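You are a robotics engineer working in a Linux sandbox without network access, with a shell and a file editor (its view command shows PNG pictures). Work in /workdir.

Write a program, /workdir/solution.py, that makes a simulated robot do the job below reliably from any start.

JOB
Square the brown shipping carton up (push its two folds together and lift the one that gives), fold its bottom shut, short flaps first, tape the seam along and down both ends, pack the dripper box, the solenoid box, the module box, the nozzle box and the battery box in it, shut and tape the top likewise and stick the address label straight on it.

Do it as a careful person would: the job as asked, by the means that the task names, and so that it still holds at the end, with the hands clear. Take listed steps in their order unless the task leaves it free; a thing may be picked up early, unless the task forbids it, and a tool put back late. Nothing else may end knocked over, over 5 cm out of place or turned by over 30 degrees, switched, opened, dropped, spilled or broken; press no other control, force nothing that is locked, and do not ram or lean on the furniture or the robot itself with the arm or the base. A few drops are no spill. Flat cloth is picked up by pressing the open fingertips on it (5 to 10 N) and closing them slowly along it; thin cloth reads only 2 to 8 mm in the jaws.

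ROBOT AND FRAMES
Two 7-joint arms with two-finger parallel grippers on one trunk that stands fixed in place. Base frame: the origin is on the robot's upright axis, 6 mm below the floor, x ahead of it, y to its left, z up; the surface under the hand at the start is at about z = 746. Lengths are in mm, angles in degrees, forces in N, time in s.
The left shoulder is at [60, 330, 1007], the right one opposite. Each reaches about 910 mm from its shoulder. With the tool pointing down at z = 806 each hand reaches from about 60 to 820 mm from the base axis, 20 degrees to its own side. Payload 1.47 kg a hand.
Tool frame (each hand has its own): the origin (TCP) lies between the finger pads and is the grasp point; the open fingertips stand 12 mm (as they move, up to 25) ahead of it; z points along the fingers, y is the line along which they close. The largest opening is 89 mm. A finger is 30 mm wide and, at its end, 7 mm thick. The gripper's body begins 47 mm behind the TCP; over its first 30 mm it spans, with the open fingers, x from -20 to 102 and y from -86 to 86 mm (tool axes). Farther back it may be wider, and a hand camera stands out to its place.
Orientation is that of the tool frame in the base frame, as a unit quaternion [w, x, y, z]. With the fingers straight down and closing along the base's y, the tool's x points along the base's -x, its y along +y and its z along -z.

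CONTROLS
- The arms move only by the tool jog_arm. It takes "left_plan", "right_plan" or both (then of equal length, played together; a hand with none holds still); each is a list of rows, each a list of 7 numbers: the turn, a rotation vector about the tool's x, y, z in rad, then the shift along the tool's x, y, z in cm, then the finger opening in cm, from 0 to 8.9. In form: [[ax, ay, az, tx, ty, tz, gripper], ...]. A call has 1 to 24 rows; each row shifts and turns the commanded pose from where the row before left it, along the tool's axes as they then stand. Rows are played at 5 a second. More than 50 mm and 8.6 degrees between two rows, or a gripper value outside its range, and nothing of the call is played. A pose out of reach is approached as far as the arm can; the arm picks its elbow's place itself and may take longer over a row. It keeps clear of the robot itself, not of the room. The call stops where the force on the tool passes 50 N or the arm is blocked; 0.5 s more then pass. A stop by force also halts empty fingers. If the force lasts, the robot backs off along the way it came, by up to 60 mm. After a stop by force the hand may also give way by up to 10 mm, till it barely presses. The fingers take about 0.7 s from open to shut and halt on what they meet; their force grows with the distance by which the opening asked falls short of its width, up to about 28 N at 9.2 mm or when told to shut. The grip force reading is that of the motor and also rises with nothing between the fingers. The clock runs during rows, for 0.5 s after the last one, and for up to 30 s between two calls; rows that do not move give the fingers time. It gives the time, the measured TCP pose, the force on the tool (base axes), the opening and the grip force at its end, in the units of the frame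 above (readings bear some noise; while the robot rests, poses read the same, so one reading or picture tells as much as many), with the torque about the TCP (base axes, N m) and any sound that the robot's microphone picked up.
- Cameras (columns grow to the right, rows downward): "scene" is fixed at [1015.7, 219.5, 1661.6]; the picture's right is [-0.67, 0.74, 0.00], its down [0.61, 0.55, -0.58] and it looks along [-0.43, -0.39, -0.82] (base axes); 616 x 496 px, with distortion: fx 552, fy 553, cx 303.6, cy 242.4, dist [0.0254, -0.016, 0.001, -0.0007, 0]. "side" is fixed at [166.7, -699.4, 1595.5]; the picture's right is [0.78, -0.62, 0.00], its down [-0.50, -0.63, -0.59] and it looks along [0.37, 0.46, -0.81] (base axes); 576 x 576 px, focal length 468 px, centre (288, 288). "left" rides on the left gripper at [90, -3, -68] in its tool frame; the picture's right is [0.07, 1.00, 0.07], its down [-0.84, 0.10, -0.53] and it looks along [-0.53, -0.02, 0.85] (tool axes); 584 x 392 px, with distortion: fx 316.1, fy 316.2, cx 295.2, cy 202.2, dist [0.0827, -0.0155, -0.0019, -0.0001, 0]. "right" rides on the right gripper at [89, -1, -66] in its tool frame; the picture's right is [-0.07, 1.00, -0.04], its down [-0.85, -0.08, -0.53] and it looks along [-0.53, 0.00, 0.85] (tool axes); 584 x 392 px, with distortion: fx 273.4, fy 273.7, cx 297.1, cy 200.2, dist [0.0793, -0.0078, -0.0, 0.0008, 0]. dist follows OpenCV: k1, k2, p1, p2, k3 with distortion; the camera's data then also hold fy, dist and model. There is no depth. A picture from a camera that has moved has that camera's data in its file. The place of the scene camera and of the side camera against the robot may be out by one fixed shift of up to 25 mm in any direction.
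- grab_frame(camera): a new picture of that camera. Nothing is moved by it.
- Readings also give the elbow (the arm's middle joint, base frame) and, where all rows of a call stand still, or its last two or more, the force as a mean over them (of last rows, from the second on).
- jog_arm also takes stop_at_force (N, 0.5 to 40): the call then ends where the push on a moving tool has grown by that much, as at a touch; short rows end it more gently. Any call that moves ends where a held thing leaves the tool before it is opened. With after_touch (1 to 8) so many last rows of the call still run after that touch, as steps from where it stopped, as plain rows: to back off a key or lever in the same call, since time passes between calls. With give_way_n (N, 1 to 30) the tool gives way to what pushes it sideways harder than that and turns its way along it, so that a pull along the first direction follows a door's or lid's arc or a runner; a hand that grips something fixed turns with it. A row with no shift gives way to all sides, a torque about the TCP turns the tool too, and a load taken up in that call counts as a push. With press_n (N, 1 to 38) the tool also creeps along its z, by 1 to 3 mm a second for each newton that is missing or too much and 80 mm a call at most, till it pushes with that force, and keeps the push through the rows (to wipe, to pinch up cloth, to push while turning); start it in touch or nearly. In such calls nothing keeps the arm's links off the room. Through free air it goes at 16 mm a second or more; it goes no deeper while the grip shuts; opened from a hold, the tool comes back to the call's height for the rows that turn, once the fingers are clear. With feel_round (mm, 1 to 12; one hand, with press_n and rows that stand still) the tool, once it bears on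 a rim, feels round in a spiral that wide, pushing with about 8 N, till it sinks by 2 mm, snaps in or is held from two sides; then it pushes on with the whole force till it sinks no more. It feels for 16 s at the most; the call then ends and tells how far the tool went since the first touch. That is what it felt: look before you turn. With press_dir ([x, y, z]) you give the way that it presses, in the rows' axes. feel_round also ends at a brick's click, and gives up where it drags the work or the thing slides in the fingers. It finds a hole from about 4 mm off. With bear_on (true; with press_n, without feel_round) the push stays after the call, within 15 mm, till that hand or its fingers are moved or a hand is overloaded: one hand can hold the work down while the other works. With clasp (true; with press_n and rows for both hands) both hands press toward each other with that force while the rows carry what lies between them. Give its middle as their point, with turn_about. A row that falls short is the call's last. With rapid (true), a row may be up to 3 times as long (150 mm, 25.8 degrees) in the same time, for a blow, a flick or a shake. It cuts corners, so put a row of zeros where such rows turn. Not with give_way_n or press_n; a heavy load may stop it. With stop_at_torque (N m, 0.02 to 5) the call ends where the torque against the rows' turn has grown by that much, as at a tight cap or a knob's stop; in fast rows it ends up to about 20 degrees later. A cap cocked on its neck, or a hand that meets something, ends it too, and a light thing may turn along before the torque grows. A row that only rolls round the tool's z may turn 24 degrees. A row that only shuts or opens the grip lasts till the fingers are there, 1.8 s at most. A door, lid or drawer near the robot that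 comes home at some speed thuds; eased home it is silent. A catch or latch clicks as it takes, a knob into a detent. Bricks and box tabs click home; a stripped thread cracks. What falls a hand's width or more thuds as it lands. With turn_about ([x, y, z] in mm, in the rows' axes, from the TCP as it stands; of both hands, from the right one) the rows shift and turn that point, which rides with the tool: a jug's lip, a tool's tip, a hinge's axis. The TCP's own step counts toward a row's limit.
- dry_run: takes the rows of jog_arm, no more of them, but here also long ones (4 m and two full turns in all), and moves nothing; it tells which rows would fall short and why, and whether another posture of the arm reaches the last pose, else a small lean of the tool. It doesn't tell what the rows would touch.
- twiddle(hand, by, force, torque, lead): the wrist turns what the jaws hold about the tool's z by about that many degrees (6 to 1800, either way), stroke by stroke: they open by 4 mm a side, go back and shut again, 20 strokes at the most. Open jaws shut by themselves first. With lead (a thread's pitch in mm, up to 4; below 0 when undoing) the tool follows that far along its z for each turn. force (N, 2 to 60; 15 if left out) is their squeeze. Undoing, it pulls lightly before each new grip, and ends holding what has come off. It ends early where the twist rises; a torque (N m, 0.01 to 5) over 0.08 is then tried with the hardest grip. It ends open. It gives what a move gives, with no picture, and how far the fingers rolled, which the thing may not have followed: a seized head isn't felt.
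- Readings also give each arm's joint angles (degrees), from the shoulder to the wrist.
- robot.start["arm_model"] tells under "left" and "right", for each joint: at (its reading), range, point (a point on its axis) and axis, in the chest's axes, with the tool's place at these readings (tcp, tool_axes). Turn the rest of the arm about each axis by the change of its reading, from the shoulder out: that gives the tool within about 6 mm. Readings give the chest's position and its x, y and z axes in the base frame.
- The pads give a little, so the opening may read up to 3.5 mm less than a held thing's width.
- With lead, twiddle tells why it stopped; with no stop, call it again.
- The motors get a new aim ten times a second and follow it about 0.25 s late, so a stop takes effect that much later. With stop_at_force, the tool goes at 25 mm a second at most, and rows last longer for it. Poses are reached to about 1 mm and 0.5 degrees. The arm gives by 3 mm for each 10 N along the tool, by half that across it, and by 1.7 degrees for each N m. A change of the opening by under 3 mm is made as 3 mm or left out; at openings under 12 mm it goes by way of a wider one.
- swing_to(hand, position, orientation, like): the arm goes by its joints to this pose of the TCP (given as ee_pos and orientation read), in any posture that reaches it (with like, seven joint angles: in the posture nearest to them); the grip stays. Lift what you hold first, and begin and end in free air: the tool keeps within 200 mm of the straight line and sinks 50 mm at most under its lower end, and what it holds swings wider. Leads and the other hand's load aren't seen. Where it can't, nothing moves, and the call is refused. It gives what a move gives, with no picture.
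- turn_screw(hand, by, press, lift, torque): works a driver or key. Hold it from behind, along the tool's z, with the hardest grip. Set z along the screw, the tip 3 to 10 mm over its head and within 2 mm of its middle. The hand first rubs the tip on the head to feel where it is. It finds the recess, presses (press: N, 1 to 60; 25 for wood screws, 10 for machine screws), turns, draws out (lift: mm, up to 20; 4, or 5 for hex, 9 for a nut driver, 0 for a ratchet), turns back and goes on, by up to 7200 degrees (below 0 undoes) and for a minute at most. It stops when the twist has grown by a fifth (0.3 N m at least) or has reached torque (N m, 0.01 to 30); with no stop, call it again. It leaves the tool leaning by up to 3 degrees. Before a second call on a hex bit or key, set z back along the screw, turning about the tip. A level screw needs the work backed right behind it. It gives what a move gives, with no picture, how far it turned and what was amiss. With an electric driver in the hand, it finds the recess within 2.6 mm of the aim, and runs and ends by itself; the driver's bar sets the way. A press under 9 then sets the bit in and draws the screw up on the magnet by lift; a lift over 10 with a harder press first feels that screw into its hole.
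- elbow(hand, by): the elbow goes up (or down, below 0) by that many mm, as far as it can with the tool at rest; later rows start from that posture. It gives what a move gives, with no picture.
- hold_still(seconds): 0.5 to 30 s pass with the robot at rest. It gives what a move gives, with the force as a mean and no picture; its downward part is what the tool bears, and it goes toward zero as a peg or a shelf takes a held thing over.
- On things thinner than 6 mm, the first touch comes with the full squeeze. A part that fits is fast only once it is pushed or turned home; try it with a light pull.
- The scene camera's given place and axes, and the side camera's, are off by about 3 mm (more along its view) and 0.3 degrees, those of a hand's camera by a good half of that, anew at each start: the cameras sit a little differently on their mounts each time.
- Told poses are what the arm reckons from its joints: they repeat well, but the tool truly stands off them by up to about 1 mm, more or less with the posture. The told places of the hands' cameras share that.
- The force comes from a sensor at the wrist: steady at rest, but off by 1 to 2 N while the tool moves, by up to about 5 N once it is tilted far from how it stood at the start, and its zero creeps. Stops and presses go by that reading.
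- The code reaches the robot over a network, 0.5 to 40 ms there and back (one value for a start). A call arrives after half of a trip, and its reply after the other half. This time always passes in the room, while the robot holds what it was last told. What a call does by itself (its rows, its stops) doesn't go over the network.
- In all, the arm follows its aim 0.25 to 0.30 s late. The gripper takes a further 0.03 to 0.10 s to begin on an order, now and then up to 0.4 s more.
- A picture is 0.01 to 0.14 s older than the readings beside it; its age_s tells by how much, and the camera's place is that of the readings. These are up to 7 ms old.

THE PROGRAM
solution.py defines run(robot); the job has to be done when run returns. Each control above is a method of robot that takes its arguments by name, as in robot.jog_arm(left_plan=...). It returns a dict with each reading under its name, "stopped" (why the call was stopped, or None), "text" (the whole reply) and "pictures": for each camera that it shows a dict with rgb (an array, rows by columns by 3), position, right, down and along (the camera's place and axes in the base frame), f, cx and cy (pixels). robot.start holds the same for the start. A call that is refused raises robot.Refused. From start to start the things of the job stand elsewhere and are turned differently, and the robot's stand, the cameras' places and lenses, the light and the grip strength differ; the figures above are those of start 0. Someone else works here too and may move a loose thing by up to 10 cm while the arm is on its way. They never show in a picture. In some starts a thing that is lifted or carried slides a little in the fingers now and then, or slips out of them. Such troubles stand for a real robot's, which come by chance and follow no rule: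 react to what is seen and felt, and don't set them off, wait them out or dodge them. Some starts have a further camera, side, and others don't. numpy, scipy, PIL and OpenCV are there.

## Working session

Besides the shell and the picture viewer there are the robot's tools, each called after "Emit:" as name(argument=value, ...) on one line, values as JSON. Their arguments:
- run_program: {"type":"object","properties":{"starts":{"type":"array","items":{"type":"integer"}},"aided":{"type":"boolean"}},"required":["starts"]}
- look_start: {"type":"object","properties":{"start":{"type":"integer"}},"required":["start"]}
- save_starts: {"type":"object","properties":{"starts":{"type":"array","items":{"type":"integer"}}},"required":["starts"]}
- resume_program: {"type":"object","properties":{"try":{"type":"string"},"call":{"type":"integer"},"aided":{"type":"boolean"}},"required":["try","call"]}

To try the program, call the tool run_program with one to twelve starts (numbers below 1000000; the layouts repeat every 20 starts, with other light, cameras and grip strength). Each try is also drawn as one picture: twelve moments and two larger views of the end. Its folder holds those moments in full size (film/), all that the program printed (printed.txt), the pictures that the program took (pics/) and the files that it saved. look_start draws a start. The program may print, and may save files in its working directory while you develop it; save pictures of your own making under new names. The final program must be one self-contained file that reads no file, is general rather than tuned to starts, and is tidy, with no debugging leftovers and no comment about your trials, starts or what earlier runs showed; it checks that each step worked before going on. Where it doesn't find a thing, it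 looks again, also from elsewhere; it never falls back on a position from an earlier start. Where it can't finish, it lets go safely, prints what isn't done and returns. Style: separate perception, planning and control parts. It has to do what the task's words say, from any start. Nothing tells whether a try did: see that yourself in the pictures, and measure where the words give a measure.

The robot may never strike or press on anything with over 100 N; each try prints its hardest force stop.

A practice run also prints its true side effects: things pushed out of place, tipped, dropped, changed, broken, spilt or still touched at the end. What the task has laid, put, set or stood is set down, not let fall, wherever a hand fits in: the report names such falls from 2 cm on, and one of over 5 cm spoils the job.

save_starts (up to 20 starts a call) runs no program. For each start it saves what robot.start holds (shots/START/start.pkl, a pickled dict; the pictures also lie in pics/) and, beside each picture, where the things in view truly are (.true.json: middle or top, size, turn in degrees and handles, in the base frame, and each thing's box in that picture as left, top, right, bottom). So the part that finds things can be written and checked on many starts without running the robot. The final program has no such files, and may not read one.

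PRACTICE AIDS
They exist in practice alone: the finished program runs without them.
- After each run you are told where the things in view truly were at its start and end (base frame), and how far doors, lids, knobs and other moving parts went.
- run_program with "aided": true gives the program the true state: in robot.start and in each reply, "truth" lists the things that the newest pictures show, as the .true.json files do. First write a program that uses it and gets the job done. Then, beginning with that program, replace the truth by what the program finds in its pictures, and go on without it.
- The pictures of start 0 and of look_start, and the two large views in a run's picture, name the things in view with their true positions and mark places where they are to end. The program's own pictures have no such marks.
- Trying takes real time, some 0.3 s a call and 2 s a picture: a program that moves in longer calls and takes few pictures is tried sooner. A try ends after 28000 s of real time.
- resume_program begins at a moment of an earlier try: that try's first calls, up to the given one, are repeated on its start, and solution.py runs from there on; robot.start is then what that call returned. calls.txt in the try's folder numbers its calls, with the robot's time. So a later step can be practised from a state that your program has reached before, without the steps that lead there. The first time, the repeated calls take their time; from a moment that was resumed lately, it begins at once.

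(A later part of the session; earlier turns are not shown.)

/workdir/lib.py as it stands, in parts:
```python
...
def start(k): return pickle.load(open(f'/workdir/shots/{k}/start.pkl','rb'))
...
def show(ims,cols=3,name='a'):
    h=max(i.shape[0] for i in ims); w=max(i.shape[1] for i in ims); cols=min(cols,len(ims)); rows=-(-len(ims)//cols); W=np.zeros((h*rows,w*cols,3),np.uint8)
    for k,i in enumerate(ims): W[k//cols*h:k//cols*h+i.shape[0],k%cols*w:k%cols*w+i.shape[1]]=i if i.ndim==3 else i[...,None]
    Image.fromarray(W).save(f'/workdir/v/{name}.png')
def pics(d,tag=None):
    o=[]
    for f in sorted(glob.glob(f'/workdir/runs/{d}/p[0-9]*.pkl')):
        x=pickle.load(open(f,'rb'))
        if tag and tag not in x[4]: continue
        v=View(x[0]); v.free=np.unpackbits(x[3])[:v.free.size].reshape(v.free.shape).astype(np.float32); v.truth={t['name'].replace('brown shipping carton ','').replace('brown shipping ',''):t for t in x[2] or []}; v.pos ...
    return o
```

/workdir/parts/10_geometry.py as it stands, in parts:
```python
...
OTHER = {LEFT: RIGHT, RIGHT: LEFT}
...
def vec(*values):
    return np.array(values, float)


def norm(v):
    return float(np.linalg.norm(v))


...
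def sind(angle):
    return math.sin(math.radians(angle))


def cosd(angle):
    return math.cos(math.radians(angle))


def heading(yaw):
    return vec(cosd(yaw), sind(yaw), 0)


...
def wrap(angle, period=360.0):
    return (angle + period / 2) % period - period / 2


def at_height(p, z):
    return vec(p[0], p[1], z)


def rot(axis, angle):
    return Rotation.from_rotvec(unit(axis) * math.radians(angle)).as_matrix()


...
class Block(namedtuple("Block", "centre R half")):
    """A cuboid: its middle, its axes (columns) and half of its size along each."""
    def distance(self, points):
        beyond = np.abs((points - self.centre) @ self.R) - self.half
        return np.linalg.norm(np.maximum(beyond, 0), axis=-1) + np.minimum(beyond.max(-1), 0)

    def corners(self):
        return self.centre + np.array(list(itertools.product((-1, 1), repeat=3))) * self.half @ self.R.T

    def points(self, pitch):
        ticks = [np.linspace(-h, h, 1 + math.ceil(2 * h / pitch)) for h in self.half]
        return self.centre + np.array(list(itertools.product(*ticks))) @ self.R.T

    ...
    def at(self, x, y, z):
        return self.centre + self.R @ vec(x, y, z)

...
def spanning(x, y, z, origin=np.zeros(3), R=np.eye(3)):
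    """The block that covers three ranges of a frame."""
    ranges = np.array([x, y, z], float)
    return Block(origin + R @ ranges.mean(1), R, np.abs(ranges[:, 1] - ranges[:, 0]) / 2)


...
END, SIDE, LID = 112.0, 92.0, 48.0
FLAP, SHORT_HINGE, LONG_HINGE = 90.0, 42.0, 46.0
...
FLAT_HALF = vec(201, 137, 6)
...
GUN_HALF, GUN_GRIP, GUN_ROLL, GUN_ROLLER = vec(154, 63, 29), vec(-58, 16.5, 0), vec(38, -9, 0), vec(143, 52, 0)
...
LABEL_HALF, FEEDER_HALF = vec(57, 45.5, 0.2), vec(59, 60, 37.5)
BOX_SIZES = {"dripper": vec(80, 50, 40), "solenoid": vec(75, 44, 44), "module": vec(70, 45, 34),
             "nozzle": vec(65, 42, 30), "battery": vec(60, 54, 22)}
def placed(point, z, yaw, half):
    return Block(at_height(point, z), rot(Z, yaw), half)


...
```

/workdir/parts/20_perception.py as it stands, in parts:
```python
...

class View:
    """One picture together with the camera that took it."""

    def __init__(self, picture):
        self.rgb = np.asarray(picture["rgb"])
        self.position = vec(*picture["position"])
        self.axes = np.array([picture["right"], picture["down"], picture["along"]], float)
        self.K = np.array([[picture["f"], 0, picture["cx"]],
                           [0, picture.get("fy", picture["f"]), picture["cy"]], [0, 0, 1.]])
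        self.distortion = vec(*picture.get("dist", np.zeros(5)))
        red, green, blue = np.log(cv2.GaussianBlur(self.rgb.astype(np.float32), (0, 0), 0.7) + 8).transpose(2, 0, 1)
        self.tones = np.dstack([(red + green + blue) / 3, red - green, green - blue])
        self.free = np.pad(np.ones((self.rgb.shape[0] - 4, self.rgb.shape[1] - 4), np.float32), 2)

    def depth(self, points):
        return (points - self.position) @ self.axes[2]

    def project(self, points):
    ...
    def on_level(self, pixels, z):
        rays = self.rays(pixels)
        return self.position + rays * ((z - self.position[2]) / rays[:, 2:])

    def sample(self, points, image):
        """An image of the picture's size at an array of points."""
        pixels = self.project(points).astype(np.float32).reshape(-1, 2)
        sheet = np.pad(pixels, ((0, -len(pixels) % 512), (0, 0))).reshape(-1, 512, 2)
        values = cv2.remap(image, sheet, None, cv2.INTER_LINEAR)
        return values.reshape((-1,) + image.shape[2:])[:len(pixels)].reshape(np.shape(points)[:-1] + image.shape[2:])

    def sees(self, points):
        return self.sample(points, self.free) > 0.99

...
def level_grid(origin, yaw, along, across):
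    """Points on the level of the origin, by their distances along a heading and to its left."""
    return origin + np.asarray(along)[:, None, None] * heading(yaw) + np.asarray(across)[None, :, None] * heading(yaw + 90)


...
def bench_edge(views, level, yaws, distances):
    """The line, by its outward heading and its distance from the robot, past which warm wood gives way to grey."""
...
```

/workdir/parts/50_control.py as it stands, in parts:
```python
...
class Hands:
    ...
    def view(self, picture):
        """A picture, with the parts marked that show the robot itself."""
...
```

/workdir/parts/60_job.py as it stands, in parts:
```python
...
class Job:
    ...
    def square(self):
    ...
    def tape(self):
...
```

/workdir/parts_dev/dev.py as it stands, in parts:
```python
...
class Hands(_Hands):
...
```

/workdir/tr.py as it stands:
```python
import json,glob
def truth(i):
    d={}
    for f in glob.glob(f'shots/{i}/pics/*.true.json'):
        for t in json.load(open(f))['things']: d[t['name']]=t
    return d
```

View /workdir/v/a.png

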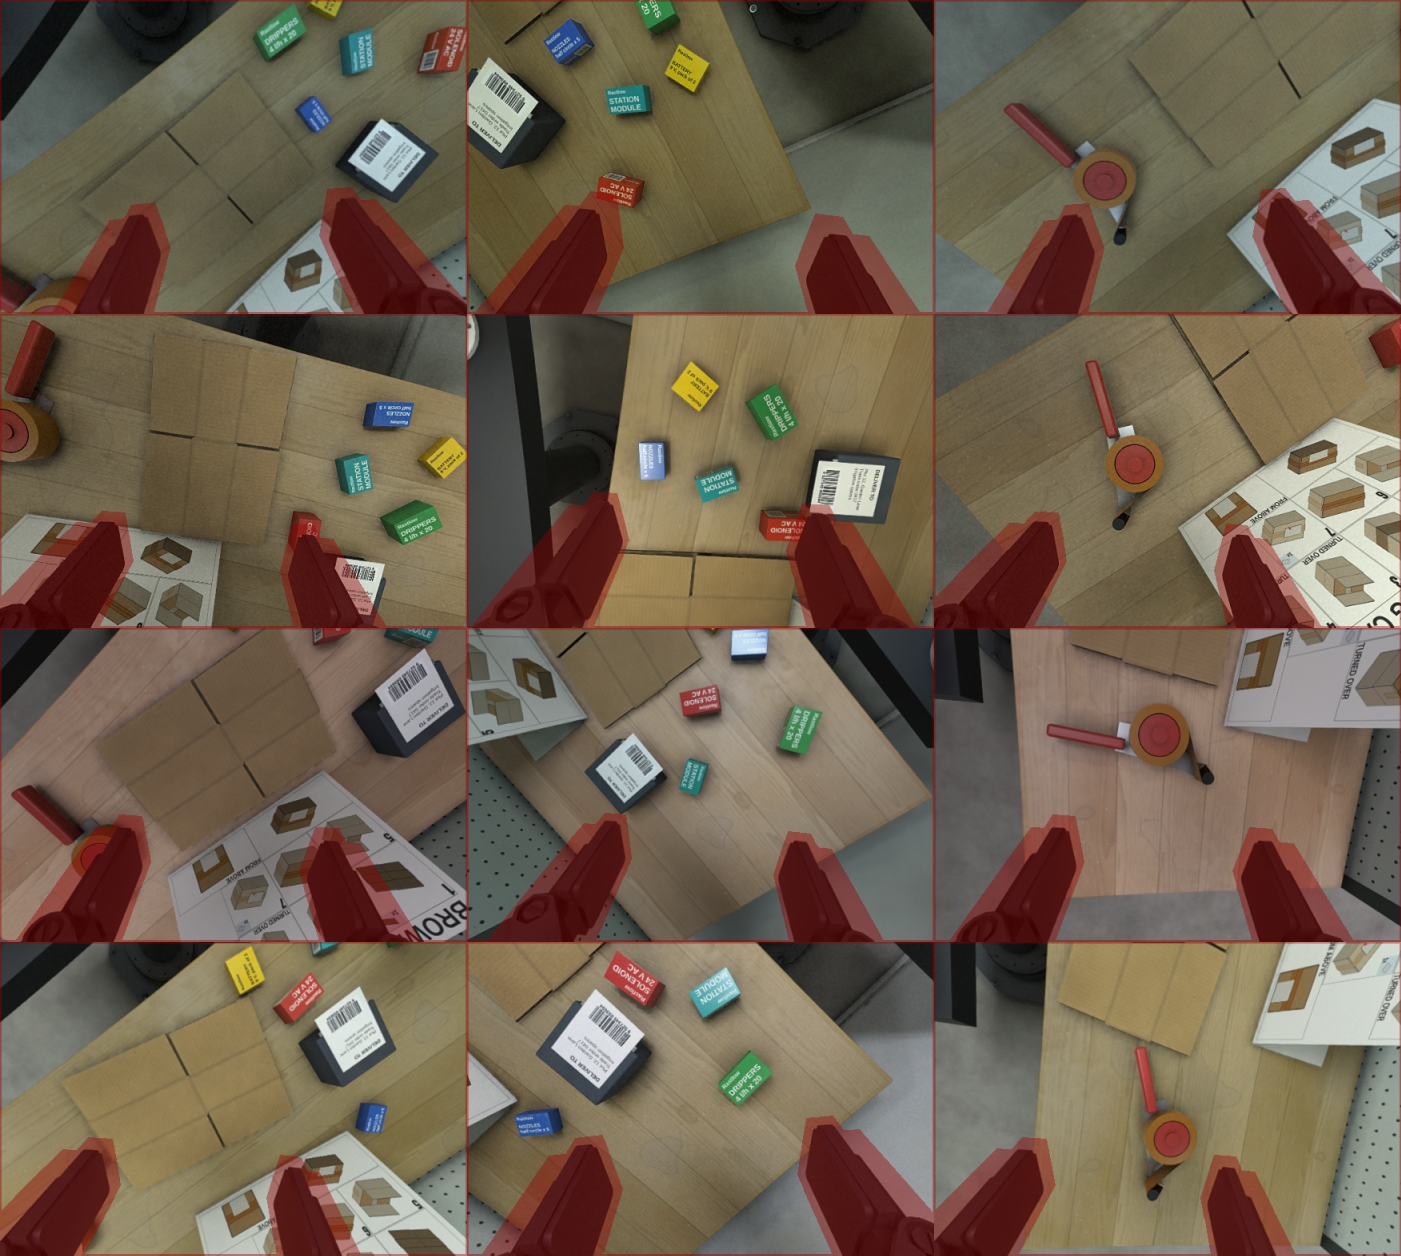

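```bash
cd /workdir
cat >> lib.py <<'E'
from types import SimpleNamespace as NS
from tr import truth as _truth
def truth(k): return {n.replace('brown shipping carton ','').replace('brown shipping ',''):t for n,t in _truth(k).items()}
def sviews(k):
    s=start(k); h=Hands(NS(start=s)); return [h.view(s['pictures'][c]) for c in OTHER]
def tblock(t): return Block(vec(*t['centre']),rot(Z,t['yaw']),vec(*t['size'])/2)
E
python3 - <<'E'
from lib import *
W=np.full((760,900,3),255,np.uint8)
def dot(t,c,r=2): cv2.circle(W,(int(450+t[1]*230),int(480-t[2]*200)),r,c,-1)
cv2.line(W,(450,0),(450,760),(200,200,200)); cv2.line(W,(0,480),(900,480),(200,200,200))
for a in (-1,1): cv2.line(W,(450+a*230,0),(450+a*230,760),(230,230,230)); cv2.line(W,(0,480-a*200),(900,480-a*200),(230,230,230))
C=dict(dripper=(0,160,0),solenoid=(255,0,0),module=(0,190,190),nozzle=(0,0,255),battery=(220,200,0))
br=[]
for k in range(40):
    T=truth(k); zt=T['dripper box']['foot_top_z'][0]
    for v in sviews(k)+pics(f'030_start{k}'):
        def med(P,q=50):
            s=v.sees(P); return np.percentile(v.sample(P,v.tones)[s],q,0) if s.mean()>.8 else None
        for n,c in C.items():
            b=tblock(T[n+' box']); t=med(Block(b.at(0,0,b.half[2]),b.R,b.half*[.85,.85,0]).points(4))
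            if t is not None: dot(t,c)
        b=tblock(T['carton']); t=med(b.points(10)+Z*8)
        if t is not None: dot(t,(150,80,0))
        w=v.tones[(v.free>0)&(v.tones[...,1:].sum(-1)>.2)]; tb=np.median(w,0); dot(tb,(255,0,255))
        b=tblock(T['address label']); t=med(b.points(5),60); f=med(Block(b.at(0,70,0),b.R,vec(45,6,0)).points(4))
        if t is not None and f is not None: dot(t,(150,150,150)); dot(f,(0,0,0)); br.append((t[0]-tb[0],f[0]-tb[0],tb[1:].sum()-t[1:].sum(),tb[1:].sum()))
        g=getattr(v,'truth',{}).get('red tape gun')
        if g:
            b=tblock(g)
            for r,c in ((25,(120,0,0)),(46,(255,150,0))):
                t=med(np.array([b.at(38+r*cosd(a),9+r*sind(a),27) for a in range(0,360,10)]))
                if t is not None: dot(t,c,3)
show([W]); print(np.percentile(br,[0,5,50,95,100],0).round(2).tolist())
E
```

```text
[[0.4, -0.79, 0.26, 0.23], [0.41, -0.71, 0.27, 0.27], [0.6, -0.5, 0.35, 0.37], [0.74, -0.4, 0.44, 0.54], [0.79, -0.29, 0.48, 0.6]]
```

View /workdir/v/a.png

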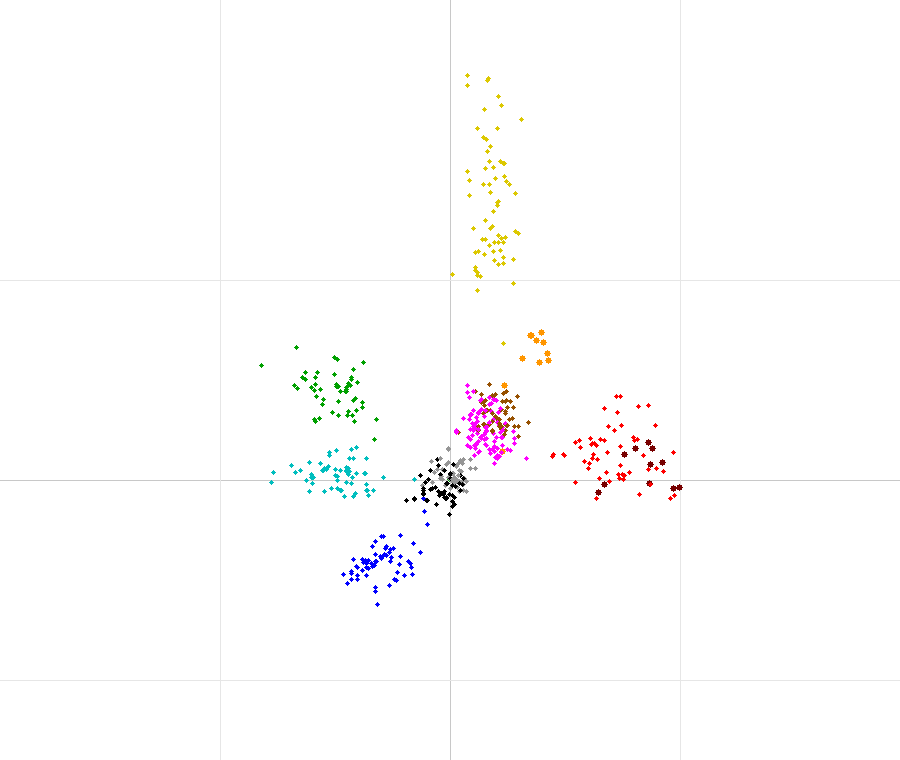

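```bash
cd /workdir && cat > parts/22_things.py <<'E'
COLOURS = {"dripper": (-0.45, 0.42), "solenoid": (0.68, 0.12), "module": (-0.45, 0.02), "nozzle": (-0.28, -0.40),
           "battery": (0.18, 1.15), "tape": (0.40, 0.68), "grey": (0.0, 0.0)}


def wood_tone(view):
    warm = view.tones[(view.free > 0) & (view.tones[..., 1:].sum(-1) > 0.2)]
    return np.median(warm, 0) if len(warm) > 500 else vec(4.7, 0.16, 0.26)


def colour_masks(view):
    """For each of the known colours, and for wood or board, the pixels that are nearest to it."""
    if view.masks is None:
        wood = wood_tone(view)
        cast = np.clip(wood[1:] - (0.15, 0.24), -0.12, 0.12) / 2
        palette = {**{name: cast + colour for name, colour in COLOURS.items()}, "wood": wood[1:]}
        nearest = np.argmin([np.square(view.tones[..., 1:] - colour.astype(np.float32)).sum(-1) for colour in palette.values()], 0)
        view.masks = {name: nearest == i for i, name in enumerate(palette)}
        view.masks["white"] = view.masks["grey"] & (view.tones[..., 0] > wood[0] + 0.15)
        view.masks["dark"] = view.masks["grey"] & (view.tones[..., 0] < wood[0] - 0.15)
    return view.masks


def blobs(view, mask, z, least_area):
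    """The middles of a mask's patches on a level, with their areas there."""
    mask = cv2.morphologyEx((mask * view.free).astype(np.uint8), cv2.MORPH_OPEN, np.ones((3, 3)))
    _, _, stats, middles = cv2.connectedComponentsWithStats(mask)
    if len(middles) < 2:
        return []
    points = view.on_level(middles[1:], z)
    areas = stats[1:, cv2.CC_STAT_AREA] * (view.depth(points) / view.K[0, 0]) ** 2
    return [(area, point) for area, point in zip(areas, points)
            if area > least_area and 0 < view.depth(point) < 900 and point[0] > 150]


def seeds(views, masks, z, least_area, apart, most):
    """A few separate places where the masks have large patches."""
    found = []
    for _, point in sorted((blob for pair in zip(views, masks) for blob in blobs(*pair, z, least_area)), key=lambda b: -b[0]):
        if all(norm(point - other) > apart for other in found):
            found.append(point)
    return found[:most]


class Outlines:
    """Tells how much weight of some pictures lies within the outlines of convex shapes."""

    def __init__(self, views, weights):
        self.views = views
        self.sums = [np.pad(np.cumsum(weight * view.free, 1, dtype=np.float32), ((1, 1), (0, 0)))
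                     for view, weight in zip(views, weights)]

    def weight(self, points, about):
        """The weight within the outline of some points, per square mm at the distance of `about`."""
        total = 0.0
        for view, sums in zip(self.views, self.sums):
            if view.depth(about) > 60:
                hull = cv2.convexHull(view.project(points).astype(np.float32))[:, 0]
                sides = np.roll(hull, -1, 0) - hull
                pixels = hull + sides * np.linspace(1 / 64, 63 / 64, 32)[:, None, None] + (-0.5, 1)
                running = ndimage.map_coordinates(sums, pixels.T[::-1], order=1, mode="nearest").mean(1)
                total += running @ sides[:, 1] * (view.depth(about) / view.K[0, 0]) ** 2
        return total


def climb(score, starts, steps, keep=2):
    """The best score near the most promising starts, and the parameters that give it."""
    results = []
    for start in sorted(starts, key=score)[-keep:]:
        simplex = np.vstack([np.zeros(len(steps)), np.eye(len(steps))])
        result = optimize.minimize(lambda x: -score(start + x * steps), simplex[0], method="Nelder-Mead",
                                   options={"initial_simplex": simplex, "xatol": 0.02, "fatol": np.inf, "maxfev": 250})
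        results.append((-result.fun, start + result.x * steps))
    return max(results, key=lambda result: result[0])


def share(views, name, points):
    """The largest part of some points that one of the views shows in a colour."""
    return max(np.mean(view.sees(points) * view.sample(points, colour_masks(view)[name].astype(np.float32))) for view in views)


def find_box(views, name, level, elsewhere=()):
    """A box that lies on any of its faces, outside some blocks; None if it is not to be seen."""
    found = []
    for seed in seeds(views, [colour_masks(view)[name] for view in views], level + 25, 500, 50, 5):
        if any(block.distance(seed) < 0 for block in elsewhere):
            continue
        seeing = [view for view in views if view.sees(seed[None])[0]] or views
        outlines = Outlines(seeing, [1.15 * masks[name] - 0.85 * masks["wood"] + 0.3 * masks["white"] - 0.15
                                     for masks in map(colour_masks, seeing)])
        for order, odds in (((0, 1, 2), 1.0), ((0, 2, 1), 0.93), ((1, 2, 0), 0.93)):
            def box(x):
                half = BOX_SIZES[name][list(order)] * np.clip(x[3], 0.88, 1.12) / 2
                return placed(x, level + half[2], x[2], half)
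            score, best = climb(lambda x: outlines.weight(box(x).corners(), seed),
                                [vec(*seed[:2], yaw, 1) for yaw in range(0, 180, 15)], vec(6, 6, 8, 0.05))
            if share(seeing, name, box(best).points(8)) > 0.3:
                found.append((odds * score / len(seeing), box(best)))
    return max(found, key=lambda pair: pair[0], default=(0, None))[1]


def gun_parts(gun):
    """The red hub's face, the red handle, and a ring on the face of the roll of tape."""
    circle = np.array([heading(angle) for angle in range(0, 360, 20)])
    parts = (GUN_ROLL + 37 * circle - 27 * Z, spanning((-150, -23), (6.5, 26.5), (-14, 14)).corners(), GUN_ROLL + 46 * circle - 25 * Z)
    return [gun.centre + part @ gun.R.T for part in parts]


def fit_gun(views, gun_of, starts, steps):
    about = gun_of(starts[0]).at(*GUN_ROLL)
    outlines = Outlines(views, [2.0 * colour_masks(view)["solenoid"] - 1 for view in views])
    score, best = climb(lambda x: sum(outlines.weight(part, about) for part in gun_parts(gun_of(x))[:2]), starts, steps)
    return score, gun_of(best)


def find_gun(views, level):
    def gun_of(x):
        R = rot(Z, x[2]) @ rot(X, 180)
        return Block(at_height(x, level + GUN_HALF[2]) - R @ GUN_ROLL, R, GUN_HALF)

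    found = []
    for seed in seeds(views, [colour_masks(view)["solenoid"] for view in views], level + 56, 1500, 50, 4):
        score, gun = fit_gun(views, gun_of, [vec(*seed[:2], yaw) for yaw in range(0, 360, 6)], vec(5, 5, 3))
        hub, handle = (part.mean(0) + (part - part.mean(0)) * 0.7 for part in gun_parts(gun)[:2])
        if min(share(views, "solenoid", hub), share(views, "solenoid", handle)) >= 0.5:
            found.append((score, gun))
    return max(found, key=lambda pair: pair[0], default=(0, None))[1]


def feeder_under(label):
    return Block(label.at(25.5, 0, -FEEDER_HALF[2]), label.R, FEEDER_HALF)


def over_bench(view, bench):
    """The pixels that look onto the bench, or onto something that stands on it."""
    mask = np.zeros(view.free.shape, np.uint8)
    points = Block(bench.at(0, 0, bench.half[2]), bench.R, (bench.half - 12) * (1, 1, 0)).points(20)
    cv2.fillConvexPoly(mask, cv2.convexHull(view.project(points[view.depth(points) > 100]).astype(np.int32)), 1)
    return mask > 0


def find_label(views, bench):
    """The white label on its dark feeder."""
    z = bench.at(0, 0, bench.half[2])[2] + 2 * FEEDER_HALF[2] + 0.4
    masks, zones = [colour_masks(view) for view in views], [over_bench(view, bench) for view in views]
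    white = Outlines(views, [2.0 * cv2.morphologyEx(mask["white"].astype(np.uint8), cv2.MORPH_CLOSE, np.ones((5, 5))) - 1
                             for mask in masks])
    dark = Outlines(views, [(2.0 * mask["dark"] - 1) * zone for mask, zone in zip(masks, zones)])
    found = []
    for seed in seeds(views, [mask["dark"] & zone for mask, zone in zip(masks, zones)], z, 1500, 80, 4):
        def score(x):
            label = placed(x, z, x[2], LABEL_HALF)
            feeder, hidden = feeder_under(label), Block(label.at(12, 0, 0), label.R, LABEL_HALF - 12 * X)
            return (white.weight(label.corners(), seed)
                    + 0.3 * (dark.weight(feeder.corners(), seed) - dark.weight(hidden.corners(), seed)))

        middles = [point for point in seeds(views, [mask["white"] for mask in masks], z, 2000, 25, 30) if norm(point - seed) < 110]
        if middles:
            value, best = climb(score, [vec(*point[:2], yaw) for point in middles for yaw in range(0, 360, 20)], vec(6, 6, 6), 3)
            label = placed(best, z, best[2], LABEL_HALF)
            rim = Block(label.at(72, 0, 0), label.R, vec(5, 45, 0))
            if share(views, "white", label.points(6)) > 0.35 and share(views, "dark", rim.points(5)) > 0.4:
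                found.append((value, label))
    return max(found, key=lambda pair: pair[0], default=(0, None))[1]


def find_leaflet(views, bench):
    """The leaflet's stand, as a block behind the sheet that leans on it."""
    level, half = bench.at(0, 0, bench.half[2])[2], vec(60, 210, 148)
    zones = [over_bench(view, bench) for view in views]
    masks = [colour_masks(view)["grey"] & ~colour_masks(view)["dark"] & zone for view, zone in zip(views, zones)]
    outlines = Outlines(views, [(2.0 * mask - 1) * zone for mask, zone in zip(masks, zones)])

    def sheet(x, thickness):
        return spanning((0, thickness), (-half[1], half[1]), (0, 2 * half[2]), at_height(x, level), rot(Z, x[2]) @ rot(Y, 27))

    found = []
    for seed in seeds(views, masks, level, 15000, 120, 3):
        starts = [vec(*(seed - heading(yaw) * back)[:2], yaw) for yaw in range(-40, 41, 20) for back in (50, 120)]
        found.append(climb(lambda x: outlines.weight(sheet(x, 0).points(80), bench.centre), starts, vec(30, 30, 8)))
    score, best = max(found, key=lambda pair: pair[0], default=(0, None))
    return sheet(best, 2 * half[0]) if score > 0 else None


E
python3 - <<'E'
p='parts/20_perception.py'; s=open(p).read()
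s=s.replace("np.float32), 2)\n","np.float32), 2)\n        self.masks = None\n")
s+='''def find_bench(views, level):
    """The bench, from its left end and its front edge."""
    end = bench_edge(views, level, np.arange(56, 125.), np.arange(250, 1000, 4.))
    front = bench_edge(views, level, end.yaw + np.arange(85, 96.), np.arange(-560, -120, 4.))
    return spanning((-front.distance, 700 - front.distance), (end.distance - 1300, end.distance), (level - 100, level),
                    R=rot(Z, front.yaw - 180))


'''
open(p,'w').write(s)
E
cat > t_survey.py <<'E'
from lib import *
import sys,time
ims=[]
for d in sorted(glob.glob('runs/'+sys.argv[1]),key=lambda d:int(d.split('start')[1])):
    k=int(d.split('start')[1]); pv=pics(d[5:],'survey'); vs=sviews(k)+pv; T=truth(k)
    for v in pv: T.update(v.truth)
    zt=T['dripper box']['foot_top_z'][0]; t=[time.time()]; tick=lambda:t.append(time.time())
    bench=find_bench(vs,zt); tick(); g=find_gun(vs,zt); tick(); l=find_label(vs,bench); tick(); f=find_leaflet(vs,bench); tick()
    bx={n:find_box(vs,n,zt,[g] if g else []) for n in BOX_SIZES}; tick()
    def err(b,n,per=360,off=0):
        if b is None: return 'NONE'
        e=(b.centre-T[n]['centre'])@b.R; return f"{e[0]:.0f},{e[1]:.0f},{wrap(b.yaw-T[n]['yaw']-off,per):.0f}"+(f",s{2*b.half[0]-T[n]['size'][0]:.0f}" if 'box' in n else '')
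    print(k,'gun',err(g,'red tape gun'),'label',err(l,'address label',360,90),'box',*[err(b,n+' box',180) for n,b in bx.items()],np.diff(t))
    G=level_grid(Z*zt,0,np.arange(1150,150,-4),np.arange(700,-900,-4)); acc=sum(v.sample(G,v.rgb)*v.sees(G)[...,None]*1. for v in vs)/np.maximum(1,sum(v.sees(G)*1. for v in vs))[...,None]; im=acc.astype(np.uint8)
    for b in [bench,g,l,f,*bx.values()]:
        if b: c=b.corners(); cv2.polylines(im,[cv2.convexHull(np.c_[(700-c[:,1])/4,(1150-c[:,0])/4].astype(np.int32))],True,(255,0,255))
    ims.append(im)
show(ims,4)
E
python3 t_survey.py '030_*'
```

```text
0 gun -2,2,1 label 4,-5,1 box -1,-1,0,s1 -2,-3,0,s-2 -2,1,0,s3 -3,3,-0,s2 -3,-1,-0,s1 [0.9 1.  0.6 0.2 1.3]
1 gun -2,2,1 label -0,-1,3 box 1,5,0,s-1 -0,3,1,s1 0,1,-0,s1 -2,-1,2,s0 0,1,2,s-1 [1.  1.  0.3 0.2 1.1]
2 gun -2,-2,1 label -1,0,1 box 0,0,-1,s-1 -2,0,1,s1 -0,-0,-0,s1 1,-2,-1,s-1 0,-1,-1,s-2 [0.9 1.2 0.4 0.3 1. ]
3 gun -3,-0,1 label -1,-4,0 box -4,-1,-1,s0 -3,2,-1,s1 NONE -2,-3,1,s2 0,-2,-0,s-2 [1.  1.1 0.6 0.3 0.8]
4 gun -2,-2,0 label 0,3,-1 box 2,-1,-0,s-0 0,2,-1,s0 0,2,-0,s0 2,0,2,s0 1,-1,1,s-1 [0.9 1.3 0.7 0.1 1.4]
5 gun -1,1,1 label 1,-0,-1 box 2,-0,0,s-0 -1,-1,0,s-1 2,-0,1,s-1 -2,-0,-0,s-1 2,1,1,s-2 [1.  1.  0.9 0.2 0.9]
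6 gun -1,2,-0 label -2,1,-0 box 2,-2,-0,s-0 1,0,0,s-1 1,-1,1,s1 2,0,1,s-0 1,0,1,s-2 [0.9 0.9 0.3 0.3 1. ]
7 gun -1,1,1 label 1,0,1 box -2,0,0,s-0 -1,0,0,s-0 -0,-3,0,s-0 1,-4,0,s-2 -1,-2,0,s-3 [0.9 1.3 0.6 0.2 1. ]
8 gun -0,-0,1 label 3,0,-0 box 1,-2,0,s-0 NONE -1,0,0,s0 -0,-1,-0,s0 NONE [0.9 0.8 1.2 0.1 0.8]
9 gun -5,2,1 label -2,-1,-0 box 1,0,-2,s1 1,-2,0,s-3 -0,1,1,s-1 1,2,-0,s-1 0,1,0,s-2 [0.9 1.  0.7 0.1 0.9]
```

View /workdir/v/a.png

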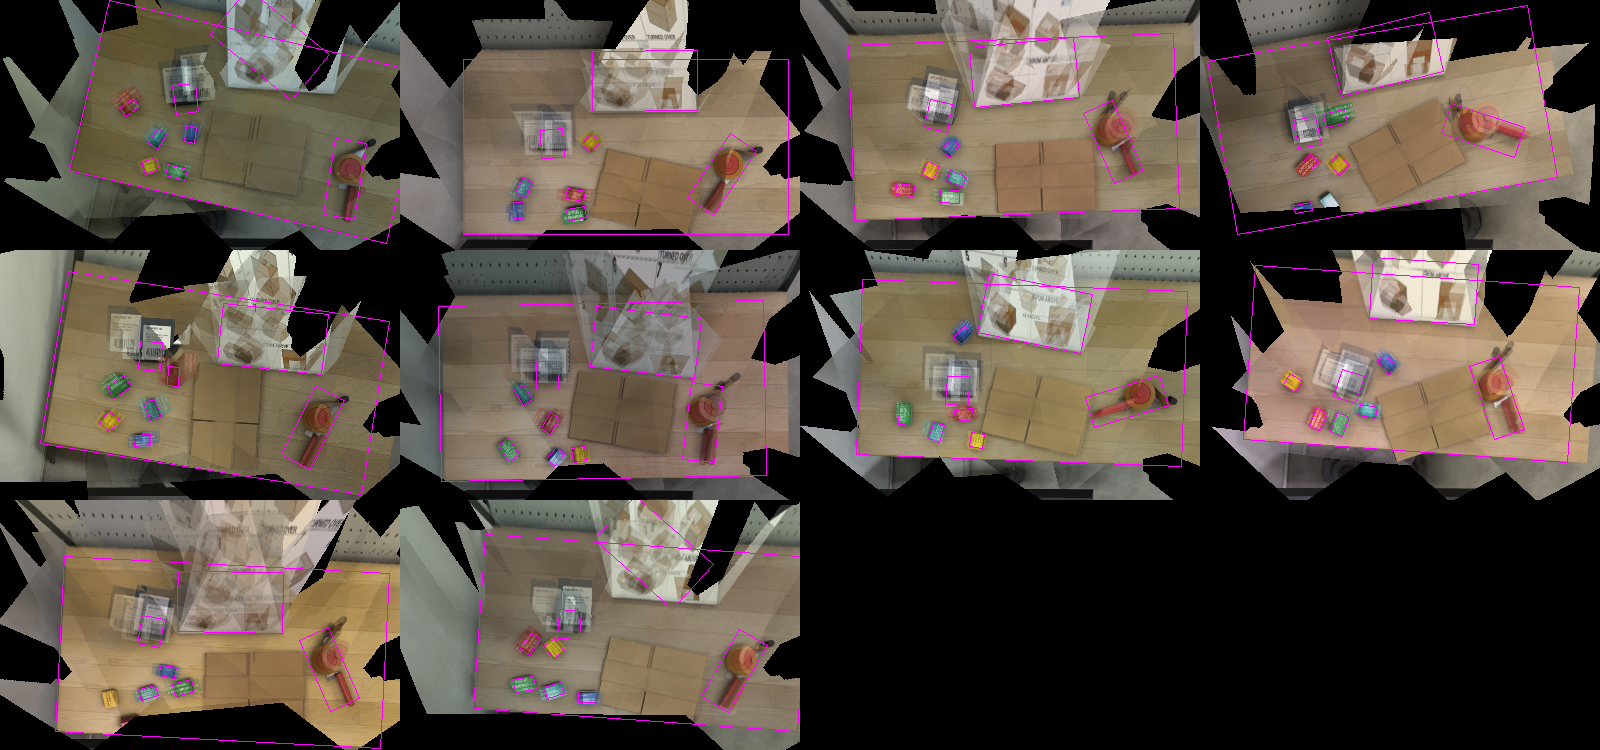

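```bash
cd /workdir
cat > parts/24_carton.py <<'E'
def pieces(*corners, length=45):
    """A line through some points, cut into short segments."""
    segments = []
    for a, b in zip(corners, corners[1:]):
        points = np.linspace(a, b, 1 + max(1, round(norm(np.subtract(b, a)) / length)))
        segments += zip(points, points[1:])
    return segments


class Edges:
    """Tells how well straight segments lie on edges of a picture."""

    def __init__(self, view, blur):
        self.view = view
        tones = cv2.GaussianBlur(view.tones * np.float32((1, 2.5, 2)), (0, 0), blur) * math.hypot(blur, 1)
        self.slopes = [slope * view.free[..., None] for slope in np.gradient(tones, axis=(1, 0))]

    def contrast(self, segments):
        """From 0 to 1 for each segment, given by its two ends."""
        ends = self.view.project(segments)
        start, span = ends[..., 0, :], ends[..., 1, :] - ends[..., 0, :]
        pixels = start[..., None, :] + span[..., None, :] * np.linspace(0.06, 0.94, 8)[:, None]
        dx, dy = (sample_pixels(slope, pixels).mean(-2) for slope in self.slopes)
        step = np.linalg.norm(dx * span[..., 1:] - dy * span[..., :1], axis=-1) / (np.linalg.norm(span, axis=-1) + 3)
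        return step / (step + 0.025)


def moved(segments, places):
    """Segments of a thing's own frame, for each of its places (x, y, z, yaw)."""
    places = np.atleast_2d(places)
    turns = Rotation.from_rotvec(np.radians(places[:, 3:]) * Z).as_matrix()
    return np.einsum("nij,skj->nski", turns, np.asarray(segments, float)) + places[:, None, None, :3]


def slot_candidates(views, z):
    """Places and headings of two dark slots in line, as between the flaps of the flat carton."""
    pitch, found = 2.0, []
    grid = level_grid(vec(500, -150, z), 0, *[np.arange(-520, 520, pitch)] * 2)
    darkness, count = 0, 1e-3
    for view in views:
        thin = cv2.morphologyEx(view.tones[..., 0], cv2.MORPH_BLACKHAT, np.ones((11, 11)))
        board = cv2.blur(colour_masks(view)["wood"].astype(np.float32), (21, 21)) > 0.7
        seen = view.sees(grid)
        darkness = darkness + cv2.dilate(view.sample(grid, np.clip(thin - 0.15, 0, 0.4) * board), np.ones((3, 3))) * seen
        count = count + seen
    darkness, middle = (darkness / count).astype(np.float32), (len(grid) - 1) / 2
    for angle in range(0, 180, 2):
        turn = cv2.getRotationMatrix2D((middle, middle), angle, 1)
        line = cv2.blur(cv2.warpAffine(darkness, turn, darkness.shape, flags=cv2.WARP_INVERSE_MAP), (1, int(80 / pitch)))
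        gap = int(FLAP / pitch)
        pair = np.sqrt(np.abs(np.roll(line, gap, 0) * np.roll(line, -gap, 0))) - line
        _, score, _, spot = cv2.minMaxLoc(pair)
        column, row = turn @ (*spot, 1)
        found.append((score, vec(*(grid[0, 0] + pitch * vec(row, column, 0)), angle)))
    return [place for score, place in sorted(found, key=lambda pair: -pair[0])[:3] if score > 0.06]


def find_flat_carton(views, level):
    """The flat carton. Its slots lie nearer to the fold of the short wall, which tells left from right."""
    left, right, wide = -2 * SIDE + 3, 2 * END - 3, FLAT_HALF[1]
    outline = pieces((0, wide, 0), (right, wide, -2), (right, -wide, -2), (0, -wide, 0),
                     (left, -wide, -6), (left, wide, -6), (0, wide, 0))
    slots = [segment for x in (-2, 2) for side in (-1, 1) for segment in pieces((x, side * 47, 0), (x, side * 131, 0))]
    places = [place + (0, 0, 0, turn) for place in slot_candidates(views, level + 13) for turn in (0, 180)]
    for blur in (2.0, 0.7):
        edges = [Edges(view, blur) for view in views]
        rated = [climb(lambda x: sum(edge.contrast(moved(outline + slots, np.insert(x, 2, level + 13))).sum() for edge in edges),
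                       [np.delete(place, 2)], vec(3, 3, 1)) for place in places]
        places = [np.insert(x, 2, level + 13) for _, x in sorted(rated, key=lambda pair: -pair[0])]
    if not places:
        return None
    *slot, yaw = places[0]
    return placed(slot + heading(yaw) * (left + right) / 2, level + FLAT_HALF[2], wrap(yaw), FLAT_HALF)


def bare_spot(views, level, near):
    """A point of the bench, close to a given one, that is even and wooden all round in every picture."""
    grid = level_grid(at_height(near, level), 0, *[np.arange(-300, 300, 5.)] * 2)
    seen = [view.sees(grid) for view in views]
    other = [view.sample(grid, colour_masks(view)["wood"].astype(np.float32)) < 0.5 for view in views]
    bare = np.any(seen, 0) & ~ndimage.binary_opening(np.any(np.logical_and(seen, other), 0))
    return grid[ndimage.distance_transform_edt(np.pad(bare, 1))[1:-1, 1:-1] * 5 > 35]


E
python3 - <<'E'
p='parts/20_perception.py'; s=open(p).read()
i=s.index('        pixels = self.project(points).astype'); j=s.index('    def sees')
s=s[:i]+"        return sample_pixels(image, self.project(points))\n\n"+s[j:]
s=s.replace('class View:','''def sample_pixels(image, pixels):
    flat = pixels.astype(np.float32).reshape(-1, 2)
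    values = cv2.remap(image, np.pad(flat, ((0, -len(flat) % 1024), (0, 0))).reshape(-1, 1024, 2), None, cv2.INTER_LINEAR)
    return values.reshape((-1,) + image.shape[2:])[:len(flat)].reshape(pixels.shape[:-1] + image.shape[2:])


class View:''').replace("700 - front","730 - front").replace("- 1300","- 1400")
open(p,'w').write(s)
p='parts/24_carton.py'; s=open(p).read(); s=s[:s.index('def bare_spot')]; open(p,'w').write(s)
p='parts/22_things.py'; s=open(p).read()
s=s.replace('"battery": (0.18, 1.15)','"battery": (0.14, 0.9)').replace('"tape": (0.40, 0.68)','"tape": (0.42, 0.66)')
s=s.replace('''        starts = [vec(*(seed - heading(yaw) * back)[:2], yaw) for yaw in range(-40, 41, 20) for back in (50, 120)]
        found.append(climb(lambda x: outlines.weight(sheet(x, 0).points(80), bench.centre), starts, vec(30, 30, 8)))''','''        starts = [vec(*point[:2], yaw) for yaw in range(-40, 41, 10)
                  for point in level_grid(seed, yaw, (-170, -110, -50), (-120, -60, 0, 60, 120)).reshape(-1, 3)]
        found.append(climb(lambda x: outlines.weight(sheet(x, 0).points(150), bench.centre), starts, vec(25, 25, 5)))''')
open(p,'w').write(s)
s=open('t_survey.py').read()
s=s.replace("    def err","    fl=find_flat_carton(vs,zt); tick()\n    def err").replace("print(k,","print(k,'flat',err(fl and fl._replace(centre=fl.at(-89,0,0)),'carton'),").replace("[bench,g,","[bench,fl,g,")
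open('t_survey.py','w').write(s)
E
python3 t_survey.py '030_*' | sed 's/gun.*box//'; python3 - <<'E'
from lib import *
for k in range(40):
    T=truth(k); zt=T['dripper box']['foot_top_z'][0]; f=find_flat_carton(sviews(k),zt)
    print(k,f and (((f.at(-89,0,0)-T['carton']['centre'])@f.R)[:2].round(),round(wrap(f.yaw-T['carton']['yaw']))),end=' ')
E
```

```text
0 flat 16,-33,-140  -1,-1,0,s1 -2,-3,0,s-2 -2,1,0,s3 -3,3,-0,s2 -3,-1,-1,s3 [0.9 1.1 0.6 0.4 1.3 1.5]
1 flat -74,-75,93  1,5,0,s-1 -0,3,1,s1 0,1,-0,s1 -2,-1,2,s0 0,1,4,s1 [0.9 1.1 0.3 0.3 1.  1.3]
2 flat -78,-91,92  0,0,-1,s-1 -2,0,1,s1 0,-0,-0,s1 1,-2,-1,s-1 0,-0,-0,s-0 [1.  1.3 0.3 0.5 1.  1.3]
3 flat -27,-96,102  -4,-1,-1,s0 -3,2,-2,s-0 NONE -2,-3,1,s2 1,-2,-0,s-1 [0.9 1.1 0.6 0.6 0.8 1.2]
4 flat -23,-80,91  2,-1,-0,s-0 0,1,-1,s0 0,2,-0,s0 2,0,2,s0 1,-1,1,s1 [0.9 1.3 0.7 0.2 1.4 1.4]
5 flat -63,0,-124  2,-0,0,s-0 -1,-1,0,s-1 2,-0,1,s-1 -2,-0,-0,s-1 2,2,1,s-1 [1.  1.1 0.8 0.4 0.9 1.3]
6 flat -24,-94,89  2,-2,-0,s-0 1,0,0,s-1 1,-1,1,s1 2,0,1,s-0 1,0,0,s0 [0.9 0.9 0.3 0.5 1.1 1.5]
7 flat -28,-153,91  -2,0,0,s-0 -1,0,0,s-0 -0,-3,0,s-0 1,-4,-0,s-2 -1,-2,1,s-1 [0.9 1.3 0.7 0.5 1.  1.6]
8 flat -103,72,-89  1,-2,0,s-1 NONE -1,0,0,s0 -0,-1,-0,s0 -3,-9,-3,s-11 [1.  0.8 1.2 0.2 1.  1.3]
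9 flat -78,-66,90  1,0,-2,s1 1,-2,0,s-3 -0,1,1,s-1 1,2,-0,s-1 0,1,-0,s-1 [0.9 1.  0.8 0.2 0.9 1.2]
0 (array([-64., -78.]), 89) 1 (array([-58., -65.]), 87) 2 (array([-178.,   13.]), -57) 3 (array([-169.,  -30.]), -111) 4 (array([-180.,  250.]), -80) 5 (array([-66.,  57.]), -93) 6 (array([-36., -44.]), 79) 7 (array([78., 88.]), 50) 8 (array([-105.,   53.]), -91) 9 (array([-75.,  67.]), -90) 10 (array([-30., -98.]), 90) 11 (array([-19., -76.]), 88) 12 (array([-58., -67.]), 92) 13 (array([-22., -56.]), 91) 14 (array([-54., -76.]), 90) 15 (array([-26., -61.]), 83) 16 (array([-179.,   -7.]), 114) 17 (array([-75.,  78.]), -85) 18 (array([-192.,   26.]), -96) 19 (array([-34., -92.]), 96) 20 (array([ -8., -41.]), 77) 21 (array([ 4., 99.]), 98) 22 (array([-68., 109.]), 91) 23 (array([-71., -70.]), 95) 24 (array([ -24., -152.]), 90) 25 (array([-76.,  70.]), -90) 26 (array([-29.,  39.]), 91) 27 (array([ -28., -113.]), 91) 28 (array([-103.,   75.]), -90) 29 (array([-69., -67.]), 88) 30 (array([-23., -73.]), 89) 31 (array([-29., -88.]), 90) 32 (array([ -57., -120.]), 132) 33 (array([-55., -90.]), 89) 34 (array([-274.,   -2.]), -116) 35 (array([-64., -79.]), 89) 36 (array([-30., -78.]), 87) 37 (array([ 64., 110.]), 84) 38 (array([-116.,   68.]), -91) 39 (array([-28., -33.]), 66) 
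```

```bash
cd /workdir && sed -i 's/vec(row, column, 0)), angle)))/vec(row, column, 0)), angle + 90)))/' parts/24_carton.py && python3 t_survey.py '030_*' | sed 's/gun.*//' | tr '\n' ' '; python3 - <<'E'
from lib import *
for k in range(40):
    T=truth(k); zt=T['dripper box']['foot_top_z'][0]; f=find_flat_carton(sviews(k),zt)
    print(k,f and '%.0f,%.0f,%.0f'%(*((f.at(-89,0,0)-T['carton']['centre'])@f.R)[:2],wrap(f.yaw-T['carton']['yaw'])),end=' | ')
E
```

```text
0 flat 5,4,-1  1 flat 3,-2,0  2 flat 1,-1,0  3 flat 4,-1,-0  4 flat 1,2,0  5 flat 1,-1,1  6 flat 0,-4,1  7 flat 2,1,-0  8 flat 0,-0,-0  9 flat 2,-4,0  0 7,3,-0 | 1 3,-3,0 | 2 1,-2,1 | 3 4,-1,-0 | 4 1,2,0 | 5 0,-1,1 | 6 0,-2,1 | 7 2,2,-0 | 8 0,-0,0 | 9 2,-5,0 | 10 4,-4,1 | 11 1,-2,1 | 12 1,-1,-0 | 13 4,-2,0 | 14 2,-1,1 | 15 2,2,-0 | 16 -0,-2,0 | 17 5,-2,0 | 18 1,1,0 | 19 2,-2,1 | 20 -2,1,0 | 21 42,3,179 | 22 44,0,-180 | 23 1,1,1 | 24 3,-3,1 | 25 2,1,0 | 26 -0,-3,1 | 27 5,-1,-0 | 28 1,-0,-0 | 29 1,-5,1 | 30 2,1,0 | 31 3,-3,0 | 32 1,-3,-0 | 33 4,1,0 | 34 3,0,1 | 35 0,1,-0 | 36 -1,-1,0 | 37 49,-141,172 | 38 0,-0,1 | 39 0,0,0 | 
```

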